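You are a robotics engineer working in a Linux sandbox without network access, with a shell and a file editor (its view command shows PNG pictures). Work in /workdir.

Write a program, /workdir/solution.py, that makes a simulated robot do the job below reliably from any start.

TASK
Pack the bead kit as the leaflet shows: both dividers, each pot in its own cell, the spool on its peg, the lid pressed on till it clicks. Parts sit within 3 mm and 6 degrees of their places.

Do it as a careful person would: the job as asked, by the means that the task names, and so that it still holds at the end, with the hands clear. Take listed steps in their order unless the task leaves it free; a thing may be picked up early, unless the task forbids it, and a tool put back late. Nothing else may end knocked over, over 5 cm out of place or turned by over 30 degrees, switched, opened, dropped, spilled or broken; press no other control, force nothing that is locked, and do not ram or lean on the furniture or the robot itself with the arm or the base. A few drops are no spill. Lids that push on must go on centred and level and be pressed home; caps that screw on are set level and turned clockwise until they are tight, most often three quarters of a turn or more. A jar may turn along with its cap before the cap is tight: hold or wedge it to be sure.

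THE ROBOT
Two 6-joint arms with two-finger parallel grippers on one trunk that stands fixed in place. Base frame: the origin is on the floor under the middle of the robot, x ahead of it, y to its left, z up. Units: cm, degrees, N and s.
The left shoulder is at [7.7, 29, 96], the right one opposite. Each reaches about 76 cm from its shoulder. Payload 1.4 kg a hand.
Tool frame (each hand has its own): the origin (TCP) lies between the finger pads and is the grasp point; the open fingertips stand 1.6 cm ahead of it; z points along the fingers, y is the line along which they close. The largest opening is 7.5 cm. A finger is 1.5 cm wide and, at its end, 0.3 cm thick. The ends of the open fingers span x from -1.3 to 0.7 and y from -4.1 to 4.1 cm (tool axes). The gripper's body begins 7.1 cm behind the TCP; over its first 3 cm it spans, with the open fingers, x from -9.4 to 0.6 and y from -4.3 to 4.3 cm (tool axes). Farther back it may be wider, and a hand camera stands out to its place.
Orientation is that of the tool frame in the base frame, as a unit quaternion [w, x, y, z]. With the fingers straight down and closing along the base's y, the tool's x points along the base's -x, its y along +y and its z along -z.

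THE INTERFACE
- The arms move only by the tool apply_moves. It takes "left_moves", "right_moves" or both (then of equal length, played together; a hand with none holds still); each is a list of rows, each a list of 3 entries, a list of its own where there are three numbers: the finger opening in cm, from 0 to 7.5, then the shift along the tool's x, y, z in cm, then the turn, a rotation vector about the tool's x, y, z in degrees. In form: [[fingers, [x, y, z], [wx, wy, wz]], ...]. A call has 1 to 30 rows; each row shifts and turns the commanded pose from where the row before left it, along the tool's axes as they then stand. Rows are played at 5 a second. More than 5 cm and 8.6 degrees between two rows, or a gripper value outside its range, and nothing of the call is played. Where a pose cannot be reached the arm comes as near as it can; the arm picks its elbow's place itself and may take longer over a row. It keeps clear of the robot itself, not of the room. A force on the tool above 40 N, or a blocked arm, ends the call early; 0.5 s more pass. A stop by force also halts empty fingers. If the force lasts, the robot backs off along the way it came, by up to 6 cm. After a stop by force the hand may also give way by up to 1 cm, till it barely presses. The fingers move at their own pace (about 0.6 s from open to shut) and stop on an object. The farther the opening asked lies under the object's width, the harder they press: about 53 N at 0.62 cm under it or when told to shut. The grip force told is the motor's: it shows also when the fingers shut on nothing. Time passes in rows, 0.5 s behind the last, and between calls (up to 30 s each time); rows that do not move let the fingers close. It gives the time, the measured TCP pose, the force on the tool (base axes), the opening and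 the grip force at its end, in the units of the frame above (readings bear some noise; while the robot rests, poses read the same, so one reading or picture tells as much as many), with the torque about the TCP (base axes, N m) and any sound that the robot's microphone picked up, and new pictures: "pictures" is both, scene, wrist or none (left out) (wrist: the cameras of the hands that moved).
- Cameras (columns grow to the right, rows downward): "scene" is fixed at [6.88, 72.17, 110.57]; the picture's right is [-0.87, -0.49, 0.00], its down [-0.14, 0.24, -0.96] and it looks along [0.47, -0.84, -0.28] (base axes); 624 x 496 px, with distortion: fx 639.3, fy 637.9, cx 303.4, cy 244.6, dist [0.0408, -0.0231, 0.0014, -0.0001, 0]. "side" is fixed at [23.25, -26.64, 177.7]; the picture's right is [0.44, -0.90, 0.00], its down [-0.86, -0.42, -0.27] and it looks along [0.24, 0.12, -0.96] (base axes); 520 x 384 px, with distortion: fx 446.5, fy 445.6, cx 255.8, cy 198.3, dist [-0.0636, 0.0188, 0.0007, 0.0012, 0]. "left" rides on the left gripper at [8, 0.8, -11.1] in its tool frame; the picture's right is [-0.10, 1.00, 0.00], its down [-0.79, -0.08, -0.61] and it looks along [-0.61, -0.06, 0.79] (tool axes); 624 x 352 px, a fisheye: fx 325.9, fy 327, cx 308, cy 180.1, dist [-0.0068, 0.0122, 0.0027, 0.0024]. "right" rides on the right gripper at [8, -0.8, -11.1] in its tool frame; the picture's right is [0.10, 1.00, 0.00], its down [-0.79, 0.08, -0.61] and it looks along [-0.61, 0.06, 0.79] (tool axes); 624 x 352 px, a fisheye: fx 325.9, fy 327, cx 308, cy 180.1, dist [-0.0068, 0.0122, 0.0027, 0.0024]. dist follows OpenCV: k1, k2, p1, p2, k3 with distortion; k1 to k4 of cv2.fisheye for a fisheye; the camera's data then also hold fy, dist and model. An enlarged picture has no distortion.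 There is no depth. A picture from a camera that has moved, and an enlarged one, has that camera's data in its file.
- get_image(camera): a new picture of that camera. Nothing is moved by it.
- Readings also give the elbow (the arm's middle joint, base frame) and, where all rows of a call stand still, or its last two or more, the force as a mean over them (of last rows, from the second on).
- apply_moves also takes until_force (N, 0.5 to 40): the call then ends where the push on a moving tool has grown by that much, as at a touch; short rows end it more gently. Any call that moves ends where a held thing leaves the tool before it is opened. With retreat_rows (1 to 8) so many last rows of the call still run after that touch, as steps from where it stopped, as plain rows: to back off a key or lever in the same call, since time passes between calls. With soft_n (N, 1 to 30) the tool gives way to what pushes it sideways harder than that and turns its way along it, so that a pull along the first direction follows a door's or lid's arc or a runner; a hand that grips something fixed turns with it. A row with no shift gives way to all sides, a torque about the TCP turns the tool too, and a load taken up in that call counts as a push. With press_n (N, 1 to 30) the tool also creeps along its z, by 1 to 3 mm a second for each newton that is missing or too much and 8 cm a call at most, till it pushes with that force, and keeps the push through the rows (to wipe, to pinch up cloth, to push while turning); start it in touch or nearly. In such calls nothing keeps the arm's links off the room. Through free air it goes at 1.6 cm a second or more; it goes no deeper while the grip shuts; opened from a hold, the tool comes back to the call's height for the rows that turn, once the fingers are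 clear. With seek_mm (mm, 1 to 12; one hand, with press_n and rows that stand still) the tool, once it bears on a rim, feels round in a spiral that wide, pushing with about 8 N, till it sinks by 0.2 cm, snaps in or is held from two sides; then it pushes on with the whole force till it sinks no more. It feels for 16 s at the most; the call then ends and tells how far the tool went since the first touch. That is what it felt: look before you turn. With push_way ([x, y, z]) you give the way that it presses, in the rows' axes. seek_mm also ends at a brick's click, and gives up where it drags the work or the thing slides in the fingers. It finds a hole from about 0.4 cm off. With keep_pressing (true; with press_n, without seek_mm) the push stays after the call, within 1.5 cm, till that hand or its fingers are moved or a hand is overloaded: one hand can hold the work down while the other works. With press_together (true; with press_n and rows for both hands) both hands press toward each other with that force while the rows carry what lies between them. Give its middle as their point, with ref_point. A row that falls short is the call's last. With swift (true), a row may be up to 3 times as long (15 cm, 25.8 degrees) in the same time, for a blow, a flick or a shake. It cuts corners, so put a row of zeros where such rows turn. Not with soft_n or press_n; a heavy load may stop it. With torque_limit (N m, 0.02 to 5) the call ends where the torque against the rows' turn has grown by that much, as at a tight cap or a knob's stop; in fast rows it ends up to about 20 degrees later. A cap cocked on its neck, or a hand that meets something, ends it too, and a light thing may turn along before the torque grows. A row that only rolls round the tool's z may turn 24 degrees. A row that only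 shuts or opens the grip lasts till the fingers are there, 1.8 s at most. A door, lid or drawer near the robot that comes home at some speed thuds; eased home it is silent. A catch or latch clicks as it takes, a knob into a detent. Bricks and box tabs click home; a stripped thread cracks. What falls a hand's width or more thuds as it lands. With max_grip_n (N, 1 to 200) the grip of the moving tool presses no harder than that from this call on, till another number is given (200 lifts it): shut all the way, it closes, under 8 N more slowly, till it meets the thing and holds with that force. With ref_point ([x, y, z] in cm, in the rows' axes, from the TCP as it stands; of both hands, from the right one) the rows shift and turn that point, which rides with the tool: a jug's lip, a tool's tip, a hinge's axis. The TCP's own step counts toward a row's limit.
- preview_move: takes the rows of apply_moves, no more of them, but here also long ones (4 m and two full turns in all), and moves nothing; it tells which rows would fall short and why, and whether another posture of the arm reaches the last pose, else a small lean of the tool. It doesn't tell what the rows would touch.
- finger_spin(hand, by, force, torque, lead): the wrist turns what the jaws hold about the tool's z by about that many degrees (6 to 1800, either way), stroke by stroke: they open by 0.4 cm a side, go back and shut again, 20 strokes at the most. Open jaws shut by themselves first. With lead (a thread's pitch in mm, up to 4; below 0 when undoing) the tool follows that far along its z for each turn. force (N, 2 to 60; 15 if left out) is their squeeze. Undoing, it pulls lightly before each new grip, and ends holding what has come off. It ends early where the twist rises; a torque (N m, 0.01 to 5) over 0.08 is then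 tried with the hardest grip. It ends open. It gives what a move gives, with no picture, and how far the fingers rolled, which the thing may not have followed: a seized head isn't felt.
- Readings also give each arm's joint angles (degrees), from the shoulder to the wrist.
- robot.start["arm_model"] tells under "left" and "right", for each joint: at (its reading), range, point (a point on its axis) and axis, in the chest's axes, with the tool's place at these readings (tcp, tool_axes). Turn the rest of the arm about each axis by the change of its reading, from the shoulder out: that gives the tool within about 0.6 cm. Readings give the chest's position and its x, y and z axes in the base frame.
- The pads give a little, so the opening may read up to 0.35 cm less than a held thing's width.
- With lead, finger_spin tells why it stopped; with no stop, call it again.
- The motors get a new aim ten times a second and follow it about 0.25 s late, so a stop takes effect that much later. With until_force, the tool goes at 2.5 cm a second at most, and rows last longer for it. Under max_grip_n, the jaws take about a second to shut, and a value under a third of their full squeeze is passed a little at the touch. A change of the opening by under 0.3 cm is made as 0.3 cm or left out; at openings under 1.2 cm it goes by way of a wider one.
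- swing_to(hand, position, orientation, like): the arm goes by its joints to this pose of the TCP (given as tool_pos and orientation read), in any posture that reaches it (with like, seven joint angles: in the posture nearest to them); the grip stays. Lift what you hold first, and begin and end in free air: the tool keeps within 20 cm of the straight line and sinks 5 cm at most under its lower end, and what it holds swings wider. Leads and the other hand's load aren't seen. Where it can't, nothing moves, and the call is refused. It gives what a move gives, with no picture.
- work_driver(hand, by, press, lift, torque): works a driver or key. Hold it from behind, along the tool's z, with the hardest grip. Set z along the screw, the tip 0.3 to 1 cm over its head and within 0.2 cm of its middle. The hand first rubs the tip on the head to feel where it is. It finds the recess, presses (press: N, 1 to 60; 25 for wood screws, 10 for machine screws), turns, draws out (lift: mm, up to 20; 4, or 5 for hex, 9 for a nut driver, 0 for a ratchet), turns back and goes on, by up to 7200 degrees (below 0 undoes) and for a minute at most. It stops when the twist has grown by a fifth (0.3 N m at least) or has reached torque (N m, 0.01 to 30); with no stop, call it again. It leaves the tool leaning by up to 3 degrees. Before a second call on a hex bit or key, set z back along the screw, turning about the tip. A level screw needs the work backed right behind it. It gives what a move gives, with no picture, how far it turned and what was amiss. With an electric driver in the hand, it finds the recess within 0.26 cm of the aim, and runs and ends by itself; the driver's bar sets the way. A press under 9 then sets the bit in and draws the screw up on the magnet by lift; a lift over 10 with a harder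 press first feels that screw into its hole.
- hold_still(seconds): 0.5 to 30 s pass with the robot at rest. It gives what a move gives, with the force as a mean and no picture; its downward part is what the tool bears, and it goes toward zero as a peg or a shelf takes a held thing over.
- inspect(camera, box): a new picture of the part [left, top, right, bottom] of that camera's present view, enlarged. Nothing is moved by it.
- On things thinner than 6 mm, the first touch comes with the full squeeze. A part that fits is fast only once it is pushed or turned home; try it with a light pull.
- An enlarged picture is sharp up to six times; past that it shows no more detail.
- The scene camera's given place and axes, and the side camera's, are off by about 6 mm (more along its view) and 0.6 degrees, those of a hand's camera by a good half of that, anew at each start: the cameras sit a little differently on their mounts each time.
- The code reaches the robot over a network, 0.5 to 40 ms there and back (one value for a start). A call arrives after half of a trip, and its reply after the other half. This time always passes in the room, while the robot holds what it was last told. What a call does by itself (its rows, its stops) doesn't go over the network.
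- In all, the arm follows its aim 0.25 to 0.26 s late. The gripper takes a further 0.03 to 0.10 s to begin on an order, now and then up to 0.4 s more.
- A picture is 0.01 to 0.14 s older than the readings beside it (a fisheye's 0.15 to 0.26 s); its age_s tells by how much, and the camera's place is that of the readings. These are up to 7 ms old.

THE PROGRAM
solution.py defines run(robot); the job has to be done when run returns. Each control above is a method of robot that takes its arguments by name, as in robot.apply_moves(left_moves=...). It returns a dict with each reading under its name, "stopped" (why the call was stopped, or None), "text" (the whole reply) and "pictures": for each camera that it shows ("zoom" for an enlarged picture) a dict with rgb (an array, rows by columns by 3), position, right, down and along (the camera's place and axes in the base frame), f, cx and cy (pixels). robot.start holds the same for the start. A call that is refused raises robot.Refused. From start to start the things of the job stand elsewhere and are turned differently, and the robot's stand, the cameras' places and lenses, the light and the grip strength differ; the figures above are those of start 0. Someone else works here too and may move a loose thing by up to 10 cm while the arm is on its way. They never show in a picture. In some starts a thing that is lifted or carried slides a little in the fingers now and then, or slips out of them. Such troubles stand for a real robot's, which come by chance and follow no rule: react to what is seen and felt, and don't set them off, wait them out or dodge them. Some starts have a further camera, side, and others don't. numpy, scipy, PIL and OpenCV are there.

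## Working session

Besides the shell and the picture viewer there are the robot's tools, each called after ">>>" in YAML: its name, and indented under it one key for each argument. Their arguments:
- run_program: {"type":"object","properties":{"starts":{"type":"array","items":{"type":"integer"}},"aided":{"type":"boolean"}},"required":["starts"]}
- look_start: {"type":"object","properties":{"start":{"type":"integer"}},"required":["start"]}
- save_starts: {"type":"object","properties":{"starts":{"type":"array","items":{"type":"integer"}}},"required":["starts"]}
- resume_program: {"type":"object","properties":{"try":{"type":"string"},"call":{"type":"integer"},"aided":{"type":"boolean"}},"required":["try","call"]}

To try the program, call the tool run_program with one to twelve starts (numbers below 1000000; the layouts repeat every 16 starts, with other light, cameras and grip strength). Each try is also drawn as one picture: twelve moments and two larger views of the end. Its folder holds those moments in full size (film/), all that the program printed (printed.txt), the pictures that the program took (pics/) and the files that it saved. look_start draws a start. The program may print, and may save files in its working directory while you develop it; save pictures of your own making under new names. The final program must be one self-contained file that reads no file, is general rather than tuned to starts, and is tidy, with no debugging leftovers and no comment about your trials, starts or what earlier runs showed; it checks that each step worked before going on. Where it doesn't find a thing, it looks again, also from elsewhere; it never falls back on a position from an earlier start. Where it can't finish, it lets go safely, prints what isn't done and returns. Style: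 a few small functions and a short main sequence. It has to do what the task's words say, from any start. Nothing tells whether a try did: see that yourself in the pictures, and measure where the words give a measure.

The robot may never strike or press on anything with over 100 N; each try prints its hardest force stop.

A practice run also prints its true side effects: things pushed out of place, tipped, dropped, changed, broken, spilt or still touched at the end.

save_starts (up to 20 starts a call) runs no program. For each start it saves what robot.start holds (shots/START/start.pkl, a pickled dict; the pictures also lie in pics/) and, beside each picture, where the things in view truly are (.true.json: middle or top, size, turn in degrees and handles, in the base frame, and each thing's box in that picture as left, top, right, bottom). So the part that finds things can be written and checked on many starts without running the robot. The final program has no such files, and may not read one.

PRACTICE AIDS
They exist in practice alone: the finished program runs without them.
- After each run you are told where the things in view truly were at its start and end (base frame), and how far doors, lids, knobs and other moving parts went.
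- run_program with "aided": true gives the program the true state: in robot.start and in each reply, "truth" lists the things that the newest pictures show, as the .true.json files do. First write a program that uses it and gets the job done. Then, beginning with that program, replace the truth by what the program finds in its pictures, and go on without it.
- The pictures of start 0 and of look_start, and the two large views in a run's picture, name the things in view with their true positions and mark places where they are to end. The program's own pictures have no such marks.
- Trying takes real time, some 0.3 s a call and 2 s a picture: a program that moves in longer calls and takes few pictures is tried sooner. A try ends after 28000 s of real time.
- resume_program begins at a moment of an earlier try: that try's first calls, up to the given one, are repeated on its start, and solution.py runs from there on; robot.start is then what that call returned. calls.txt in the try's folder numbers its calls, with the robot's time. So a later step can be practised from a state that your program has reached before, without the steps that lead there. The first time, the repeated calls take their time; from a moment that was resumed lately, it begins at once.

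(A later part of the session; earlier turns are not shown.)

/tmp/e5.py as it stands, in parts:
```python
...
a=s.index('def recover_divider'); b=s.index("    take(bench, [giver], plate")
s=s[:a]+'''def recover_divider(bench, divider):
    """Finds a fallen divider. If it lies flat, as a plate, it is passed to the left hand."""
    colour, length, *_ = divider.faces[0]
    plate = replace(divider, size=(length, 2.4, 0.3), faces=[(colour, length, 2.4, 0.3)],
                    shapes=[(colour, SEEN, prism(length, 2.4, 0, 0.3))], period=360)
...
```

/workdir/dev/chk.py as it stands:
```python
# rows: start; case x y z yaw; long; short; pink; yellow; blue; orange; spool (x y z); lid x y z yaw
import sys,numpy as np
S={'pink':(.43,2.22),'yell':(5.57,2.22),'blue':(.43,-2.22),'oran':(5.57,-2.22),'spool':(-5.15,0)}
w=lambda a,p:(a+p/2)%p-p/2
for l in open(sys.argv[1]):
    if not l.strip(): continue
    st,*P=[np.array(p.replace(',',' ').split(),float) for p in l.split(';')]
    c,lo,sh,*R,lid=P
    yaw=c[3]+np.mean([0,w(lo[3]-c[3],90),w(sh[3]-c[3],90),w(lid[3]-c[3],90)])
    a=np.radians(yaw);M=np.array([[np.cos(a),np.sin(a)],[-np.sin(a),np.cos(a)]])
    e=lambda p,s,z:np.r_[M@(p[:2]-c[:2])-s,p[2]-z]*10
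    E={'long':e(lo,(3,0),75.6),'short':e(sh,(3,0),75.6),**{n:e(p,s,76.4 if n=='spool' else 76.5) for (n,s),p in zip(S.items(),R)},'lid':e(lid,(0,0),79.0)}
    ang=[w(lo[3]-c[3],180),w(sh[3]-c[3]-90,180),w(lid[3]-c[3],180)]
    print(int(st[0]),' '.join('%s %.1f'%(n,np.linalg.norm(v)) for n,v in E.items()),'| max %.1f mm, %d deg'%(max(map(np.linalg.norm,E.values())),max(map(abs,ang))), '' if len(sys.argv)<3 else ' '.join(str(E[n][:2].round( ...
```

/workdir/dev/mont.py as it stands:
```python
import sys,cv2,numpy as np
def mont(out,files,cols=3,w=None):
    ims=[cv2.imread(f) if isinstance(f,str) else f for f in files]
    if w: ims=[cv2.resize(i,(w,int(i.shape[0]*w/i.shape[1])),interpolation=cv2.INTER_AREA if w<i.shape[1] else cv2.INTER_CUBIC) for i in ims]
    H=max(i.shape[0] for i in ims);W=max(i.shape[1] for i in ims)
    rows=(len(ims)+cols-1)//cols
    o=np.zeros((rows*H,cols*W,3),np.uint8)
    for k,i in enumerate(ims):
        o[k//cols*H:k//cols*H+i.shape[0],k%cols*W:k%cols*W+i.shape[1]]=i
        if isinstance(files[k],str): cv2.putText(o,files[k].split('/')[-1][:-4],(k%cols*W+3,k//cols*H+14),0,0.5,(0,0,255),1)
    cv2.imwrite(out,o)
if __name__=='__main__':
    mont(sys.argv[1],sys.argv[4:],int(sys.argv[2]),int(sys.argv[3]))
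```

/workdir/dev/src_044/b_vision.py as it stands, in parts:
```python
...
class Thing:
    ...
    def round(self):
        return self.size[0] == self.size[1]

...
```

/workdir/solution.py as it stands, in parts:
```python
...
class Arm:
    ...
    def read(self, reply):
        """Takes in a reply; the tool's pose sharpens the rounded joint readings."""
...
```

View /workdir/dev/a.png

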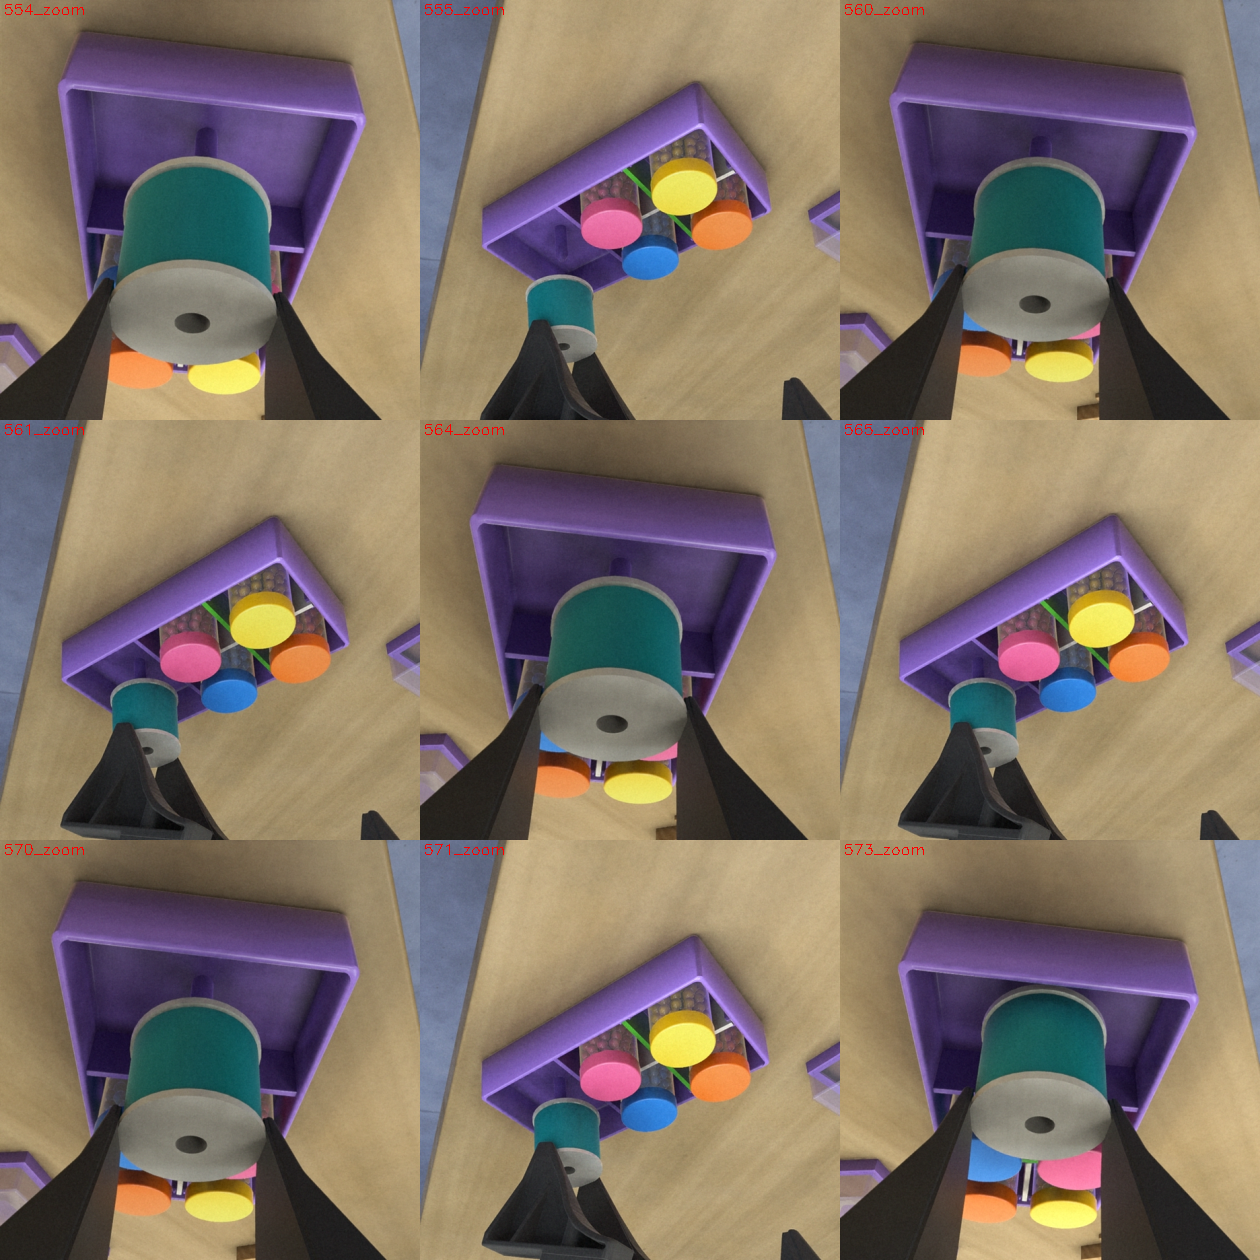

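```bash
cd /workdir && cmp solution.py dev/release_044.py && python3 - <<'EOF'
import ast,re,collections
src=open('solution.py').read();t=ast.parse(src)
for f in ast.walk(t):
    if isinstance(f,ast.FunctionDef):
        st={n.id for n in ast.walk(f) if isinstance(n,ast.Name) and isinstance(n.ctx,ast.Store)}|{a.arg for a in f.args.args}
        ld={n.id for n in ast.walk(f) if isinstance(n,ast.Name) and isinstance(n.ctx,ast.Load)}
        u=st-ld-{'_','self'}
        if u: print('unused in',f.name,u)
words=collections.Counter(re.findall(r'\w+',src))
names=[n.name for n in ast.walk(t) if isinstance(n,(ast.FunctionDef,ast.ClassDef))]+[n.id for s in t.body if isinstance(s,ast.Assign) for n in ast.walk(s) if isinstance(n,ast.Name) and isinstance(n.ctx,ast.Store)]
print('defined once only:',[n for n in names if words[n]<2])
print('longest functions:',sorted(((f.end_lineno-f.lineno+1,f.name) for f in ast.walk(t) if isinstance(f,ast.FunctionDef)),reverse=True)[:5])
EOF
grep -n -i -E "print\(|trial|earlier run|start [0-9]" solution.py
```

```text
defined once only: ['run']
longest functions: [(27, 'pack'), (24, 'survey'), (22, 'refine'), (22, 'hand_over'), (21, 'find_fingertips')]
1330:        print(f'{step.__name__}: {trouble}')
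1350:    print(f'Not packed: {missing}.' if missing else 'The kit is packed and closed.')
```

>>> run_program:
  starts: [5012,5013,5014,5015,5016,5017,5018,5019,5020,5021,5022,5023]

```text
start 5012: the program ran to its end; ended at 789 s after 470 calls; force stops 0; side effects: none; picture: runs/045_start5012/film.png
truly, at the start (base frame, cm): purple bead case middle [37.9, 5.5, 75.5], turned 140.0 degrees; long divider middle [36.7, 33.5, 75.8], turned -90.0 degrees; short divider middle [41.7, 33.5, 75.8], turned -90.0 degrees; pink bead pot middle [49.0, -24.4, 76.1], turned 25.0 degrees; yellow bead pot middle [56.0, 14.3, 76.1], turned -85.0 degrees; blue bead pot middle [52.1, 6.8, 76.1], turned -29.0 degrees; orange bead pot middle [56.8, -12.6, 76.1], turned 47.0 degrees; elastic cord spool middle [53.4, -4.7, 76.0], turned 8.0 degrees; clear case lid middle [52.2, 32.5, 76.7], turned 91.0 degrees
truly, at the end (base frame, cm): purple bead case middle [36.3, 0.8, 75.5], turned -137.0 degrees; long divider middle [34.1, -1.2, 75.6], turned -138.0 degrees; short divider middle [34.1, -1.2, 75.6], turned 133.0 degrees; pink bead pot middle [37.4, -1.2, 76.5], turned 54.0 degrees; yellow bead pot middle [33.7, -4.6, 76.5], turned -117.0 degrees; blue bead pot middle [34.6, 2.1, 76.5], turned -47.0 degrees; orange bead pot middle [30.7, -1.2, 76.5], turned 120.0 degrees; elastic cord spool middle [40.1, 4.4, 76.4], turned 24.0 degrees; clear case lid middle [36.3, 0.8, 79.0], turned 43.0 degrees
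The kit is packed and closed.

start 5013: the program ran to its end; ended at 1071 s after 662 calls; force stops 0; side effects: none; picture: runs/045_start5013/film.png
truly, at the start (base frame, cm): purple bead case middle [49.6, 4.3, 75.5], turned -15.0 degrees; long divider middle [46.7, 33.5, 75.8], turned -90.0 degrees; short divider middle [51.7, 33.5, 75.8], turned -90.0 degrees; pink bead pot middle [50.6, -19.9, 76.1], turned 101.0 degrees; yellow bead pot middle [56.0, -29.3, 76.1], turned 41.0 degrees; blue bead pot middle [48.9, -10.3, 76.1], turned -66.0 degrees; orange bead pot middle [70.3, 13.7, 76.1], turned 39.0 degrees; elastic cord spool middle [61.8, -10.4, 76.0], turned -160.0 degrees; clear case lid middle [69.7, 40.5, 76.7], turned 73.0 degrees; gift box middle [50.2, 65.5, 76.0], turned -90.0 degrees
truly, at the end (base frame, cm): purple bead case middle [44.6, 2.9, 75.5], turned 60.0 degrees; long divider middle [46.2, 5.5, 75.6], turned 60.0 degrees; short divider middle [46.1, 5.5, 75.6], turned 150.0 degrees; pink bead pot middle [42.8, 4.3, 76.5], turned 131.0 degrees; yellow bead pot middle [45.4, 8.8, 76.5], turned 84.0 degrees; blue bead pot middle [46.6, 2.1, 76.5], turned 52.0 degrees; orange bead pot middle [49.3, 6.5, 76.5], turned 23.0 degrees; elastic cord spool middle [42.0, -1.6, 76.4], turned -84.0 degrees; clear case lid middle [44.6, 2.9, 79.0], turned 60.0 degrees
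pack: the blue pot is not where it was held
The kit is packed and closed.

start 5014: the program ran to its end; ended at 997 s after 560 calls; force stops 0; side effects: none; picture: runs/045_start5014/film.png
truly, at the start (base frame, cm): purple bead case middle [53.2, 6.4, 75.5], turned 173.0 degrees; long divider middle [46.7, 28.5, 75.8], turned -90.0 degrees; short divider middle [51.7, 28.5, 75.8], turned -90.0 degrees; pink bead pot middle [71.5, 14.2, 76.1], turned -37.0 degrees; yellow bead pot middle [40.4, -11.7, 76.1], turned 43.0 degrees; blue bead pot middle [39.9, 2.8, 76.1], turned 112.0 degrees; orange bead pot middle [54.6, -17.4, 76.1], turned -3.0 degrees; elastic cord spool middle [49.9, -4.6, 76.0], turned -70.0 degrees; clear case lid middle [64.7, 36.5, 76.7], turned -118.0 degrees; gift box middle [50.2, 60.5, 76.0], turned -90.0 degrees
truly, at the end (base frame, cm): purple bead case middle [43.7, 1.6, 75.5], turned 58.0 degrees; long divider middle [45.4, 4.2, 75.6], turned 58.0 degrees; short divider middle [45.3, 4.2, 75.6], turned 148.0 degrees; pink bead pot middle [41.9, 3.1, 76.5], turned 6.0 degrees; yellow bead pot middle [44.7, 7.6, 76.5], turned 56.0 degrees; blue bead pot middle [45.8, 0.8, 76.5], turned 37.0 degrees; orange bead pot middle [48.5, 5.1, 76.5], turned 41.0 degrees; elastic cord spool middle [41.0, -2.8, 76.4], turned -13.0 degrees; clear case lid middle [43.7, 1.6, 79.0], turned -122.0 degrees
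The kit is packed and closed.

start 5015: the program ran to its end; ended at 818 s after 479 calls; force stops 0; side effects: none; picture: runs/045_start5015/film.png
truly, at the start (base frame, cm): purple bead case middle [56.8, 2.7, 75.5], turned -110.0 degrees; long divider middle [36.7, 23.5, 75.8], turned -90.0 degrees; short divider middle [41.7, 23.5, 75.8], turned -90.0 degrees; pink bead pot middle [32.7, 12.6, 76.1], turned 117.0 degrees; yellow bead pot middle [35.3, -10.3, 76.1], turned 58.0 degrees; blue bead pot middle [41.4, -29.2, 76.1], turned 112.0 degrees; orange bead pot middle [44.9, -14.1, 76.1], turned -65.0 degrees; elastic cord spool middle [40.6, -39.9, 76.0], turned 59.0 degrees; clear case lid middle [59.4, 23.4, 76.7], turned 84.0 degrees
truly, at the end (base frame, cm): purple bead case middle [36.8, 3.0, 75.5], turned -134.0 degrees; long divider middle [34.7, 0.9, 75.6], turned 46.0 degrees; short divider middle [34.8, 0.9, 75.6], turned -44.0 degrees; pink bead pot middle [38.2, 1.1, 76.5], turned 117.0 degrees; yellow bead pot middle [34.5, -2.5, 76.5], turned 43.0 degrees; blue bead pot middle [34.9, 4.4, 76.5], turned -142.0 degrees; orange bead pot middle [31.4, 0.7, 76.5], turned -4.0 degrees; elastic cord spool middle [40.5, 6.8, 76.4], turned 107.0 degrees; clear case lid middle [36.8, 3.0, 79.0], turned 46.0 degrees; gift box middle [40.2, 55.5, 76.0], turned -90.0 degrees
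The kit is packed and closed.

start 5016: the program ran to its end; ended at 1048 s after 590 calls; force stops 0; side effects: none; picture: runs/045_start5016/film.png
truly, at the start (base frame, cm): purple bead case middle [40.8, 17.5, 75.5], turned 123.0 degrees; long divider middle [41.7, 33.5, 75.8], turned -90.0 degrees; short divider middle [46.7, 33.5, 75.8], turned -90.0 degrees; pink bead pot middle [39.3, -24.3, 76.1], turned 101.0 degrees; yellow bead pot middle [40.5, -14.7, 76.1], turned -149.0 degrees; blue bead pot middle [55.9, -2.8, 76.1], turned 134.0 degrees; orange bead pot middle [46.7, 2.5, 76.1], turned 36.0 degrees; elastic cord spool middle [59.7, -16.7, 76.0], turned -50.0 degrees; clear case lid middle [61.3, 13.5, 76.7], turned -111.0 degrees
truly, at the end (base frame, cm): purple bead case middle [40.4, 1.9, 75.5], turned 56.0 degrees; long divider middle [42.1, 4.4, 75.6], turned 56.0 degrees; short divider middle [42.1, 4.4, 75.6], turned 146.0 degrees; pink bead pot middle [38.8, 3.4, 76.5], turned 112.0 degrees; yellow bead pot middle [41.6, 7.7, 76.5], turned -125.0 degrees; blue bead pot middle [42.5, 0.9, 76.5], turned 159.0 degrees; orange bead pot middle [45.3, 5.3, 76.5], turned 1.0 degrees; elastic cord spool middle [37.6, -2.4, 76.4], turned -25.0 degrees; clear case lid middle [40.4, 1.9, 79.0], turned -124.0 degrees
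pack: stopped in row 1 (left hand): the held thing left the tool; the commanded pose is now the measured one
The kit is packed and closed.

start 5017: the program ran to its end; ended at 1068 s after 623 calls; force stops 0; side effects: none; picture: runs/045_start5017/film.png
truly, at the start (base frame, cm): purple bead case middle [45.4, 15.3, 75.5], turned -168.0 degrees; long divider middle [41.7, 33.5, 75.8], turned -90.0 degrees; short divider middle [46.7, 33.5, 75.8], turned -90.0 degrees; pink bead pot middle [56.8, -1.6, 76.1], turned -72.0 degrees; yellow bead pot middle [47.2, 4.0, 76.1], turned -64.0 degrees; blue bead pot middle [65.2, -8.7, 76.1], turned -141.0 degrees; orange bead pot middle [42.4, -4.6, 76.1], turned -83.0 degrees; elastic cord spool middle [60.3, 11.9, 76.0], turned 174.0 degrees; clear case lid middle [62.2, 28.6, 76.7], turned 93.0 degrees
truly, at the end (base frame, cm): purple bead case middle [40.4, 2.0, 75.5], turned 56.0 degrees; long divider middle [42.1, 4.5, 75.6], turned 56.0 degrees; short divider middle [42.1, 4.5, 75.6], turned 146.0 degrees; pink bead pot middle [38.7, 3.6, 76.5], turned -46.0 degrees; yellow bead pot middle [41.6, 7.8, 76.5], turned -69.0 degrees; blue bead pot middle [42.4, 1.0, 76.5], turned -96.0 degrees; orange bead pot middle [45.3, 5.1, 76.5], turned -88.0 degrees; elastic cord spool middle [37.5, -2.2, 76.4], turned 37.0 degrees; clear case lid middle [40.4, 2.0, 79.0], turned 56.0 degrees
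The kit is packed and closed.

start 5018: the program ran to its end; ended at 924 s after 528 calls; force stops 0; side effects: none; picture: runs/045_start5018/film.png
truly, at the start (base frame, cm): purple bead case middle [62.8, 6.5, 75.5], turned 73.0 degrees; long divider middle [41.7, 23.5, 75.8], turned -90.0 degrees; short divider middle [46.7, 23.5, 75.8], turned -90.0 degrees; pink bead pot middle [52.4, -16.8, 76.1], turned -94.0 degrees; yellow bead pot middle [35.7, -19.1, 76.1], turned -1.0 degrees; blue bead pot middle [47.4, -24.3, 76.1], turned -17.0 degrees; orange bead pot middle [38.2, -2.1, 76.1], turned 6.0 degrees; elastic cord spool middle [50.7, 3.9, 76.0], turned 21.0 degrees; clear case lid middle [61.9, 30.8, 76.7], turned 5.0 degrees
truly, at the end (base frame, cm): purple bead case middle [40.1, 1.4, 75.5], turned 54.0 degrees; long divider middle [41.9, 3.8, 75.6], turned -126.0 degrees; short divider middle [41.9, 3.8, 75.6], turned -36.0 degrees; pink bead pot middle [38.6, 3.1, 76.5], turned -54.0 degrees; yellow bead pot middle [41.7, 7.2, 76.5], turned 6.0 degrees; blue bead pot middle [42.1, 0.5, 76.5], turned 64.0 degrees; orange bead pot middle [45.1, 4.6, 76.5], turned -29.0 degrees; elastic cord spool middle [37.0, -2.8, 76.4], turned 16.0 degrees; clear case lid middle [40.1, 1.4, 79.0], turned 54.0 degrees; gift box middle [45.2, 55.5, 76.0], turned -90.0 degrees
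The kit is packed and closed.

start 5019: the program ran to its end; ended at 896 s after 516 calls; force stops 0; side effects: none; picture: runs/045_start5019/film.png
truly, at the start (base frame, cm): purple bead case middle [38.9, -3.5, 75.5], turned -172.0 degrees; long divider middle [36.7, 28.5, 75.8], turned -90.0 degrees; short divider middle [41.7, 28.5, 75.8], turned -90.0 degrees; pink bead pot middle [35.7, 9.2, 76.1], turned -143.0 degrees; yellow bead pot middle [46.8, -18.9, 76.1], turned 164.0 degrees; blue bead pot middle [60.3, -6.0, 76.1], turned -97.0 degrees; orange bead pot middle [30.3, -28.2, 76.1], turned 92.0 degrees; elastic cord spool middle [59.2, -24.2, 76.0], turned 113.0 degrees; clear case lid middle [55.4, 18.7, 76.7], turned 68.0 degrees
truly, at the end (base frame, cm): purple bead case middle [36.4, -1.6, 75.5], turned -141.0 degrees; long divider middle [34.2, -3.4, 75.6], turned 39.0 degrees; short divider middle [34.1, -3.4, 75.6], turned -51.0 degrees; pink bead pot middle [37.4, -3.7, 76.5], turned 137.0 degrees; yellow bead pot middle [33.4, -6.9, 76.5], turned -172.0 degrees; blue bead pot middle [34.6, -0.2, 76.5], turned -77.0 degrees; orange bead pot middle [30.7, -3.4, 76.5], turned 177.0 degrees; elastic cord spool middle [40.4, 1.6, 76.4], turned 149.0 degrees; clear case lid middle [36.4, -1.6, 79.0], turned 39.0 degrees; gift box middle [40.2, 60.5, 76.0], turned -90.0 degrees
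The kit is packed and closed.

start 5020: the program ran to its end; ended at 927 s after 535 calls; force stops 0; side effects: none; picture: runs/045_start5020/film.png
truly, at the start (base frame, cm): purple bead case middle [52.4, -3.2, 75.5], turned -23.0 degrees; long divider middle [41.7, 28.5, 75.8], turned -90.0 degrees; short divider middle [46.7, 28.5, 75.8], turned -90.0 degrees; pink bead pot middle [36.2, 3.3, 76.1], turned -41.0 degrees; yellow bead pot middle [55.7, -27.2, 76.1], turned 116.0 degrees; blue bead pot middle [38.1, -20.7, 76.1], turned 137.0 degrees; orange bead pot middle [47.4, -18.9, 76.1], turned -47.0 degrees; elastic cord spool middle [45.4, 10.4, 76.0], turned -39.0 degrees; clear case lid middle [62.7, 35.2, 76.7], turned 90.0 degrees
truly, at the end (base frame, cm): purple bead case middle [40.0, 0.4, 75.5], turned 53.0 degrees; long divider middle [41.8, 2.8, 75.6], turned -127.0 degrees; short divider middle [41.8, 2.8, 75.6], turned 142.0 degrees; pink bead pot middle [38.4, 2.1, 76.5], turned -47.0 degrees; yellow bead pot middle [41.6, 6.2, 76.5], turned 154.0 degrees; blue bead pot middle [42.0, -0.6, 76.5], turned 130.0 degrees; orange bead pot middle [45.0, 3.5, 76.5], turned -53.0 degrees; elastic cord spool middle [36.8, -3.6, 76.4], turned -45.0 degrees; clear case lid middle [40.0, 0.4, 79.0], turned 52.0 degrees; gift box middle [45.2, 60.5, 76.0], turned -90.0 degrees
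The kit is packed and closed.

start 5021: the program ran to its end; ended at 866 s after 499 calls; force stops 0; side effects: none; picture: runs/045_start5021/film.png
truly, at the start (base frame, cm): purple bead case middle [35.4, -2.7, 75.5], turned -179.0 degrees; long divider middle [36.7, 28.5, 75.8], turned -90.0 degrees; short divider middle [41.7, 28.5, 75.8], turned -90.0 degrees; pink bead pot middle [31.8, -25.4, 76.1], turned -16.0 degrees; yellow bead pot middle [41.8, -15.0, 76.1], turned 137.0 degrees; blue bead pot middle [61.0, 12.2, 76.1], turned 130.0 degrees; orange bead pot middle [34.2, -14.4, 76.1], turned -57.0 degrees; elastic cord spool middle [57.3, -20.6, 76.0], turned -174.0 degrees; clear case lid middle [54.0, 30.0, 76.7], turned 119.0 degrees; gift box middle [40.2, 60.5, 76.0], turned -90.0 degrees
truly, at the end (base frame, cm): purple bead case middle [36.2, 0.2, 75.5], turned -140.0 degrees; long divider middle [33.9, -1.7, 75.6], turned 40.0 degrees; short divider middle [33.9, -1.7, 75.6], turned -50.0 degrees; pink bead pot middle [37.4, -1.7, 76.5], turned 10.0 degrees; yellow bead pot middle [33.5, -5.1, 76.5], turned 147.0 degrees; blue bead pot middle [34.3, 1.7, 76.5], turned 35.0 degrees; orange bead pot middle [30.6, -1.6, 76.5], turned -2.0 degrees; elastic cord spool middle [40.1, 3.6, 76.4], turned -150.0 degrees; clear case lid middle [36.2, 0.2, 79.0], turned -140.0 degrees; gift box middle [40.2, 60.5, 76.0], turned -90.0 degrees
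The kit is packed and closed.

start 5022: the program ran to its end; ended at 1130 s after 653 calls; force stops 0; side effects: none; picture: runs/045_start5022/film.png
truly, at the start (base frame, cm): purple bead case middle [48.6, 4.4, 75.5], turned -90.0 degrees; long divider middle [46.7, 23.5, 75.8], turned -90.0 degrees; short divider middle [51.7, 23.5, 75.8], turned -90.0 degrees; pink bead pot middle [46.9, -19.1, 76.1], turned 151.0 degrees; yellow bead pot middle [49.5, -33.1, 76.1], turned -76.0 degrees; blue bead pot middle [67.5, -30.9, 76.1], turned 177.0 degrees; orange bead pot middle [51.4, -11.7, 76.1], turned -54.0 degrees; elastic cord spool middle [67.4, 1.4, 76.0], turned 95.0 degrees; clear case lid middle [65.6, 29.4, 76.7], turned -58.0 degrees; gift box middle [50.2, 55.5, 76.0], turned -90.0 degrees
truly, at the end (base frame, cm): purple bead case middle [44.6, 1.5, 75.5], turned 56.0 degrees; long divider middle [46.3, 4.1, 75.6], turned -124.0 degrees; short divider middle [46.3, 4.0, 75.6], turned -34.0 degrees; pink bead pot middle [42.8, 3.1, 76.5], turned 174.0 degrees; yellow bead pot middle [45.8, 7.4, 76.5], turned -37.0 degrees; blue bead pot middle [46.6, 0.7, 76.5], turned 140.0 degrees; orange bead pot middle [49.5, 4.7, 76.5], turned -32.0 degrees; elastic cord spool middle [41.7, -2.7, 76.4], turned 42.0 degrees; clear case lid middle [44.6, 1.5, 79.0], turned -124.0 degrees; gift box middle [50.2, 55.5, 76.0], turned -90.0 degrees
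pack: stopped in row 6 (left hand): the held thing left the tool; the commanded pose is now the measured one
The kit is packed and closed.

start 5023: the program ran to its end; ended at 910 s after 521 calls; force stops 0; side effects: none; picture: runs/045_start5023/film.png
truly, at the start (base frame, cm): purple bead case middle [47.4, 4.6, 75.5], turned 130.0 degrees; long divider middle [46.7, 28.5, 75.8], turned -90.0 degrees; short divider middle [51.7, 28.5, 75.8], turned -90.0 degrees; pink bead pot middle [64.3, 7.5, 76.1], turned 131.0 degrees; yellow bead pot middle [47.0, -32.2, 76.1], turned 101.0 degrees; blue bead pot middle [41.6, -25.7, 76.1], turned 101.0 degrees; orange bead pot middle [70.8, -4.5, 76.1], turned 35.0 degrees; elastic cord spool middle [53.9, -20.1, 76.0], turned -30.0 degrees; clear case lid middle [63.3, 37.6, 76.7], turned 102.0 degrees
truly, at the end (base frame, cm): purple bead case middle [44.0, 1.9, 75.5], turned 58.0 degrees; long divider middle [45.6, 4.6, 75.6], turned 58.0 degrees; short divider middle [45.6, 4.5, 75.6], turned 148.0 degrees; pink bead pot middle [42.3, 3.4, 76.5], turned 129.0 degrees; yellow bead pot middle [45.0, 7.8, 76.5], turned 144.0 degrees; blue bead pot middle [46.1, 1.1, 76.5], turned 115.0 degrees; orange bead pot middle [48.8, 5.4, 76.5], turned 64.0 degrees; elastic cord spool middle [41.2, -2.4, 76.4], turned -4.0 degrees; clear case lid middle [44.0, 1.9, 79.0], turned 58.0 degrees
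The kit is packed and closed.
```

```bash
cd /workdir && cat > dev/e045.txt <<'EOF'
5012; 36.3 0.8 75.5 -137; 34.1 -1.2 75.6 -138; 34.1 -1.2 75.6 133; 37.4 -1.2 76.5; 33.7 -4.6 76.5; 34.6 2.1 76.5; 30.7 -1.2 76.5; 40.1 4.4 76.4; 36.3 0.8 79.0 43
5013; 44.6 2.9 75.5 60; 46.2 5.5 75.6 60; 46.1 5.5 75.6 150; 42.8 4.3 76.5; 45.4 8.8 76.5; 46.6 2.1 76.5; 49.3 6.5 76.5; 42.0 -1.6 76.4; 44.6 2.9 79.0 60
5014; 43.7 1.6 75.5 58; 45.4 4.2 75.6 58; 45.3 4.2 75.6 148; 41.9 3.1 76.5; 44.7 7.6 76.5; 45.8 0.8 76.5; 48.5 5.1 76.5; 41.0 -2.8 76.4; 43.7 1.6 79.0 -122
5015; 36.8 3.0 75.5 -134; 34.7 0.9 75.6 46; 34.8 0.9 75.6 -44; 38.2 1.1 76.5; 34.5 -2.5 76.5; 34.9 4.4 76.5; 31.4 0.7 76.5; 40.5 6.8 76.4; 36.8 3.0 79.0 46
5016; 40.4 1.9 75.5 56; 42.1 4.4 75.6 56; 42.1 4.4 75.6 146; 38.8 3.4 76.5; 41.6 7.7 76.5; 42.5 0.9 76.5; 45.3 5.3 76.5; 37.6 -2.4 76.4; 40.4 1.9 79.0 -124
5017; 40.4 2.0 75.5 56; 42.1 4.5 75.6 56; 42.1 4.5 75.6 146; 38.7 3.6 76.5; 41.6 7.8 76.5; 42.4 1.0 76.5; 45.3 5.1 76.5; 37.5 -2.2 76.4; 40.4 2.0 79.0 56
5018; 40.1 1.4 75.5 54; 41.9 3.8 75.6 -126; 41.9 3.8 75.6 -36; 38.6 3.1 76.5; 41.7 7.2 76.5; 42.1 0.5 76.5; 45.1 4.6 76.5; 37.0 -2.8 76.4; 40.1 1.4 79.0 54
5019; 36.4 -1.6 75.5 -141; 34.2 -3.4 75.6 39; 34.1 -3.4 75.6 -51; 37.4 -3.7 76.5; 33.4 -6.9 76.5; 34.6 -0.2 76.5; 30.7 -3.4 76.5; 40.4 1.6 76.4; 36.4 -1.6 79.0 39
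5020; 40.0 0.4 75.5 53; 41.8 2.8 75.6 -127; 41.8 2.8 75.6 142; 38.4 2.1 76.5; 41.6 6.2 76.5; 42.0 -0.6 76.5; 45.0 3.5 76.5; 36.8 -3.6 76.4; 40.0 0.4 79.0 52
5021; 36.2 0.2 75.5 -140; 33.9 -1.7 75.6 40; 33.9 -1.7 75.6 -50; 37.4 -1.7 76.5; 33.5 -5.1 76.5; 34.3 1.7 76.5; 30.6 -1.6 76.5; 40.1 3.6 76.4; 36.2 0.2 79.0 -140
5022; 44.6 1.5 75.5 56; 46.3 4.1 75.6 -124; 46.3 4.0 75.6 -34; 42.8 3.1 76.5; 45.8 7.4 76.5; 46.6 0.7 76.5; 49.5 4.7 76.5; 41.7 -2.7 76.4; 44.6 1.5 79.0 -124
5023; 44.0 1.9 75.5 58; 45.6 4.6 75.6 58; 45.6 4.5 75.6 148; 42.3 3.4 76.5; 45.0 7.8 76.5; 46.1 1.1 76.5; 48.8 5.4 76.5; 41.2 -2.4 76.4; 44.0 1.9 79.0 58
EOF
python3 dev/chk.py dev/e045.txt
for s in 5013 5016 5022; do echo == $s; grep -n -v -E "^[0-9]+ [0-9.]+ s (apply_moves|inspect|get_image)$" runs/045_start$s/calls.txt | head -5 | cut -c1-200; awk '$4=="get_image"{printf "%s:%s ",$1,$2} END{print ""}' runs/045_start$s/calls.txt; ls runs/045_start$s/pics | grep -E "(left|right).png" | tr '\n' ' '; echo; done
```

```text
5012 long 0.4 short 0.4 pink 1.2 yell 0.2 blue 1.3 oran 1.5 spool 1.1 lid 0.0 | max 1.5 mm, 1 deg 
5013 long 1.0 short 0.0 pink 1.2 yell 0.7 blue 1.5 oran 1.1 spool 0.5 lid 0.0 | max 1.5 mm, 0 deg 
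5014 long 1.2 short 0.6 pink 1.5 yell 1.2 blue 0.2 oran 0.6 spool 0.4 lid 0.0 | max 1.5 mm, 0 deg 
5015 long 0.6 short 1.0 pink 1.1 yell 0.6 blue 1.7 oran 1.8 spool 1.6 lid 0.0 | max 1.8 mm, 0 deg 
5016 long 0.3 short 0.3 pink 1.0 yell 0.9 blue 1.2 oran 0.6 spool 0.9 lid 0.0 | max 1.2 mm, 0 deg 
5017 long 0.3 short 0.3 pink 1.0 yell 0.9 blue 1.4 oran 2.8 spool 0.7 lid 0.0 | max 2.8 mm, 0 deg 
5018 long 0.5 short 0.5 pink 0.6 yell 1.2 blue 0.8 oran 0.7 spool 0.8 lid 0.0 | max 1.2 mm, 0 deg 
5019 long 1.6 short 0.9 pink 1.2 yell 1.0 blue 0.9 oran 0.3 spool 0.4 lid 0.0 | max 1.6 mm, 0 deg 
5020 long 0.3 short 0.3 pink 1.0 yell 0.4 blue 0.3 oran 1.6 spool 1.1 lid 0.0 | max 1.6 mm, 1 deg 
5021 long 0.3 short 0.3 pink 1.3 yell 1.4 blue 1.6 oran 1.2 spool 1.0 lid 0.0 | max 1.6 mm, 0 deg 
5022 long 1.2 short 0.3 pink 2.0 yell 0.8 blue 1.2 oran 1.8 spool 0.7 lid 0.0 | max 2.0 mm, 0 deg 
5023 long 1.6 short 0.6 pink 0.6 yell 0.7 blue 0.2 oran 0.6 spool 1.0 lid 0.0 | max 1.6 mm, 0 deg 
== 5013
6:16.3 8:19.2 10:21.4 13:33.5 15:36.4 17:38.6 21:51.6 28:67.9 35:83.8 38:88.5 41:95.7 44:101.1 49:110.9 52:115.6 56:123.8 60:134.9 65:144.3 67:147.1 69:149.4 73:161.5 75:164.6 77:166.8 100:222.1 104:227.6 107:234.7 110:240.1 115:250.0 118:254.8 121:262.3 125:273.1 370:630.7 372:633.6 374:636.0 378:648.1 380:651.2 382:653.6 
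000_left.png 000_right.png 008_left.png 010_left.png 013_left.png 018_right.png 020_right.png 023_right.png 029_left.png 038_right.png 047_left.png 051_left.png 055_left.png 059_left.png 065_right.png 069_right.png 074_right.png 079_right.png 085_left.png 087_left.png 089_left.png 094_right.png 097_right.png 099_right.png 126_left.png 131_left.png 134_left.png 138_left.png 143_right.png 147_right.png 150_right.png 155_right.png 415_left.png 417_left.png 419_left.png 424_right.png 426_right.png 428_right.png 
== 5016
7:21.5 9:24.4 11:26.7 14:38.9 16:41.9 18:44.2 22:57.4 29:73.8 35:88.0 39:94.1 43:102.6 46:106.7 51:117.0 54:120.6 57:125.9 61:136.7 65:145.3 67:148.2 69:150.6 72:161.8 74:164.8 76:167.1 80:179.2 85:195.0 87:197.9 89:200.4 92:211.7 94:214.6 96:217.1 138:299.9 142:305.5 145:312.8 148:318.2 153:327.5 157:333.5 161:341.9 165:352.3 523:917.5 525:920.5 527:922.8 530:934.1 532:937.0 534:939.3 
000_left.png 000_right.png 010_left.png 012_left.png 015_left.png 020_right.png 022_right.png 025_right.png 031_left.png 040_right.png 048_left.png 053_left.png 058_left.png 061_left.png 068_right.png 071_right.png 075_right.png 080_right.png 085_left.png 087_left.png 089_left.png 093_right.png 096_right.png 098_right.png 103_right.png 109_left.png 112_left.png 114_left.png 118_right.png 120_right.png 122_right.png 170_left.png 174_left.png 177_left.png 181_left.png 186_right.png 190_right.png 195_right.png 199_right.png 575_left.png 577_left.png 579_left.png 583_right.png 585_right.png 587_right.png 
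== 5022
6:16.6 8:19.5 10:21.8 13:34.0 15:36.9 17:39.1 21:52.4 28:68.7 35:84.8 38:89.5 41:96.8 44:102.3 49:112.2 52:117.0 56:125.3 60:136.5 64:145.0 66:147.9 68:150.2 71:161.5 73:164.4 75:166.7 92:215.1 94:218.0 96:220.5 99:231.8 101:234.7 103:237.1 127:298.5 130:303.0 133:310.2 136:315.8 141:326.4 144:331.0 147:338.4 151:349.2 
000_left.png 000_right.png 008_left.png 010_left.png 013_left.png 018_right.png 020_right.png 023_right.png 029_left.png 038_right.png 047_left.png 051_left.png 055_left.png 059_left.png 065_right.png 069_right.png 074_right.png 079_right.png 084_left.png 086_left.png 088_left.png 092_right.png 095_right.png 097_right.png 118_left.png 120_left.png 123_left.png 126_right.png 129_right.png 131_right.png 158_left.png 162_left.png 165_left.png 168_left.png 174_right.png 177_right.png 180_right.png 185_right.png 
```

```bash
cd /workdir && python3 - <<'EOF'
import numpy as np
rng=np.random.default_rng(0);N=400000
u=lambda *s:rng.uniform(-.05,.05,(N,*s))
c=np.array([40.4,2.0])+u(2);p=np.array([45.3,5.1])+u(2);a=np.radians(56+10*u())
R=lambda v:np.c_[np.cos(a)*v[:,0]+np.sin(a)*v[:,1],-np.sin(a)*v[:,0]+np.cos(a)*v[:,1]]
e=R(p-c)-[5.57,-2.22];d=10*np.linalg.norm(e,axis=1)
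print('orange 5017',e.mean(0).round(2),np.percentile(d,[5,50,95]).round(1),(d>3).mean())
EOF
cd runs; ls 045_start5017/pics | grep png | tail -22 | tr '\n' ' '; echo; ls 045_start5013/pics | grep png | awk -F_ '$1>375 && $1<416' | tr '\n' ' '; echo;  ls 045_start5016/pics | grep png | awk -F_ '$1>535 && $1<600' | tr '\n' ' '; echo; ls 045_start5022/pics | grep png | awk -F_ '$1>95 && $1<160' | tr '\n' ' '; cat 045_start5017/pics/$(ls 045_start5017/pics | grep json | tail -1) | cut -c1-500
```

```text
orange 5017 [-0.26 -0.11] [2.1 2.9 3.6] 0.38155
560_zoom.png 568_zoom.png 569_zoom.png 573_zoom.png 593_zoom.png 602_zoom.png 603_zoom.png 607_zoom.png 608_zoom.png 611_zoom.png 612_zoom.png 614_zoom.png 615_zoom.png 617_zoom.png 618_zoom.png 624_zoom.png 625_zoom.png 630_zoom.png 650_zoom.png 660_zoom.png 663_zoom.png 665_zoom.png 
376_zoom.png 383_zoom.png 384_zoom.png 387_zoom.png 397_zoom.png 398_zoom.png 415_left.png 
539_zoom.png 540_zoom.png 542_zoom.png 543_zoom.png 545_zoom.png 546_zoom.png 553_zoom.png 554_zoom.png 559_zoom.png 575_left.png 577_left.png 579_left.png 583_right.png 585_right.png 587_right.png 589_zoom.png 590_zoom.png 593_zoom.png 
097_right.png 104_zoom.png 118_left.png 120_left.png 123_left.png 126_right.png 129_right.png 131_right.png 135_zoom.png 158_left.png 159_zoom.png {"position": [25.18, 41.69, 106.32], "right": [0.9446, 0.3269, 0.0307], "down": [0.0664, -0.2817, 0.9572], "along": [0.3216, -0.9021, -0.2877], "f": 1142.0, "cx": 293.2, "cy": 686.4, "age_s": 0.196}
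```

```bash
cd /workdir/runs && python3 /workdir/dev/mont.py /workdir/dev/a.png 4 320 045_start5013/pics/{383,384,387,397,398}_zoom.png 045_start5016/pics/{553,554,559}_zoom.png 045_start5016/pics/{575_left,577_left}.png 045_start5022/pics/{104_zoom,118_left}.png; python3 /workdir/dev/mont.py /workdir/dev/b.png 3 420 045_start5017/pics/{568,569,617,618,624,625}_zoom.png
```

```text
(no output)
```

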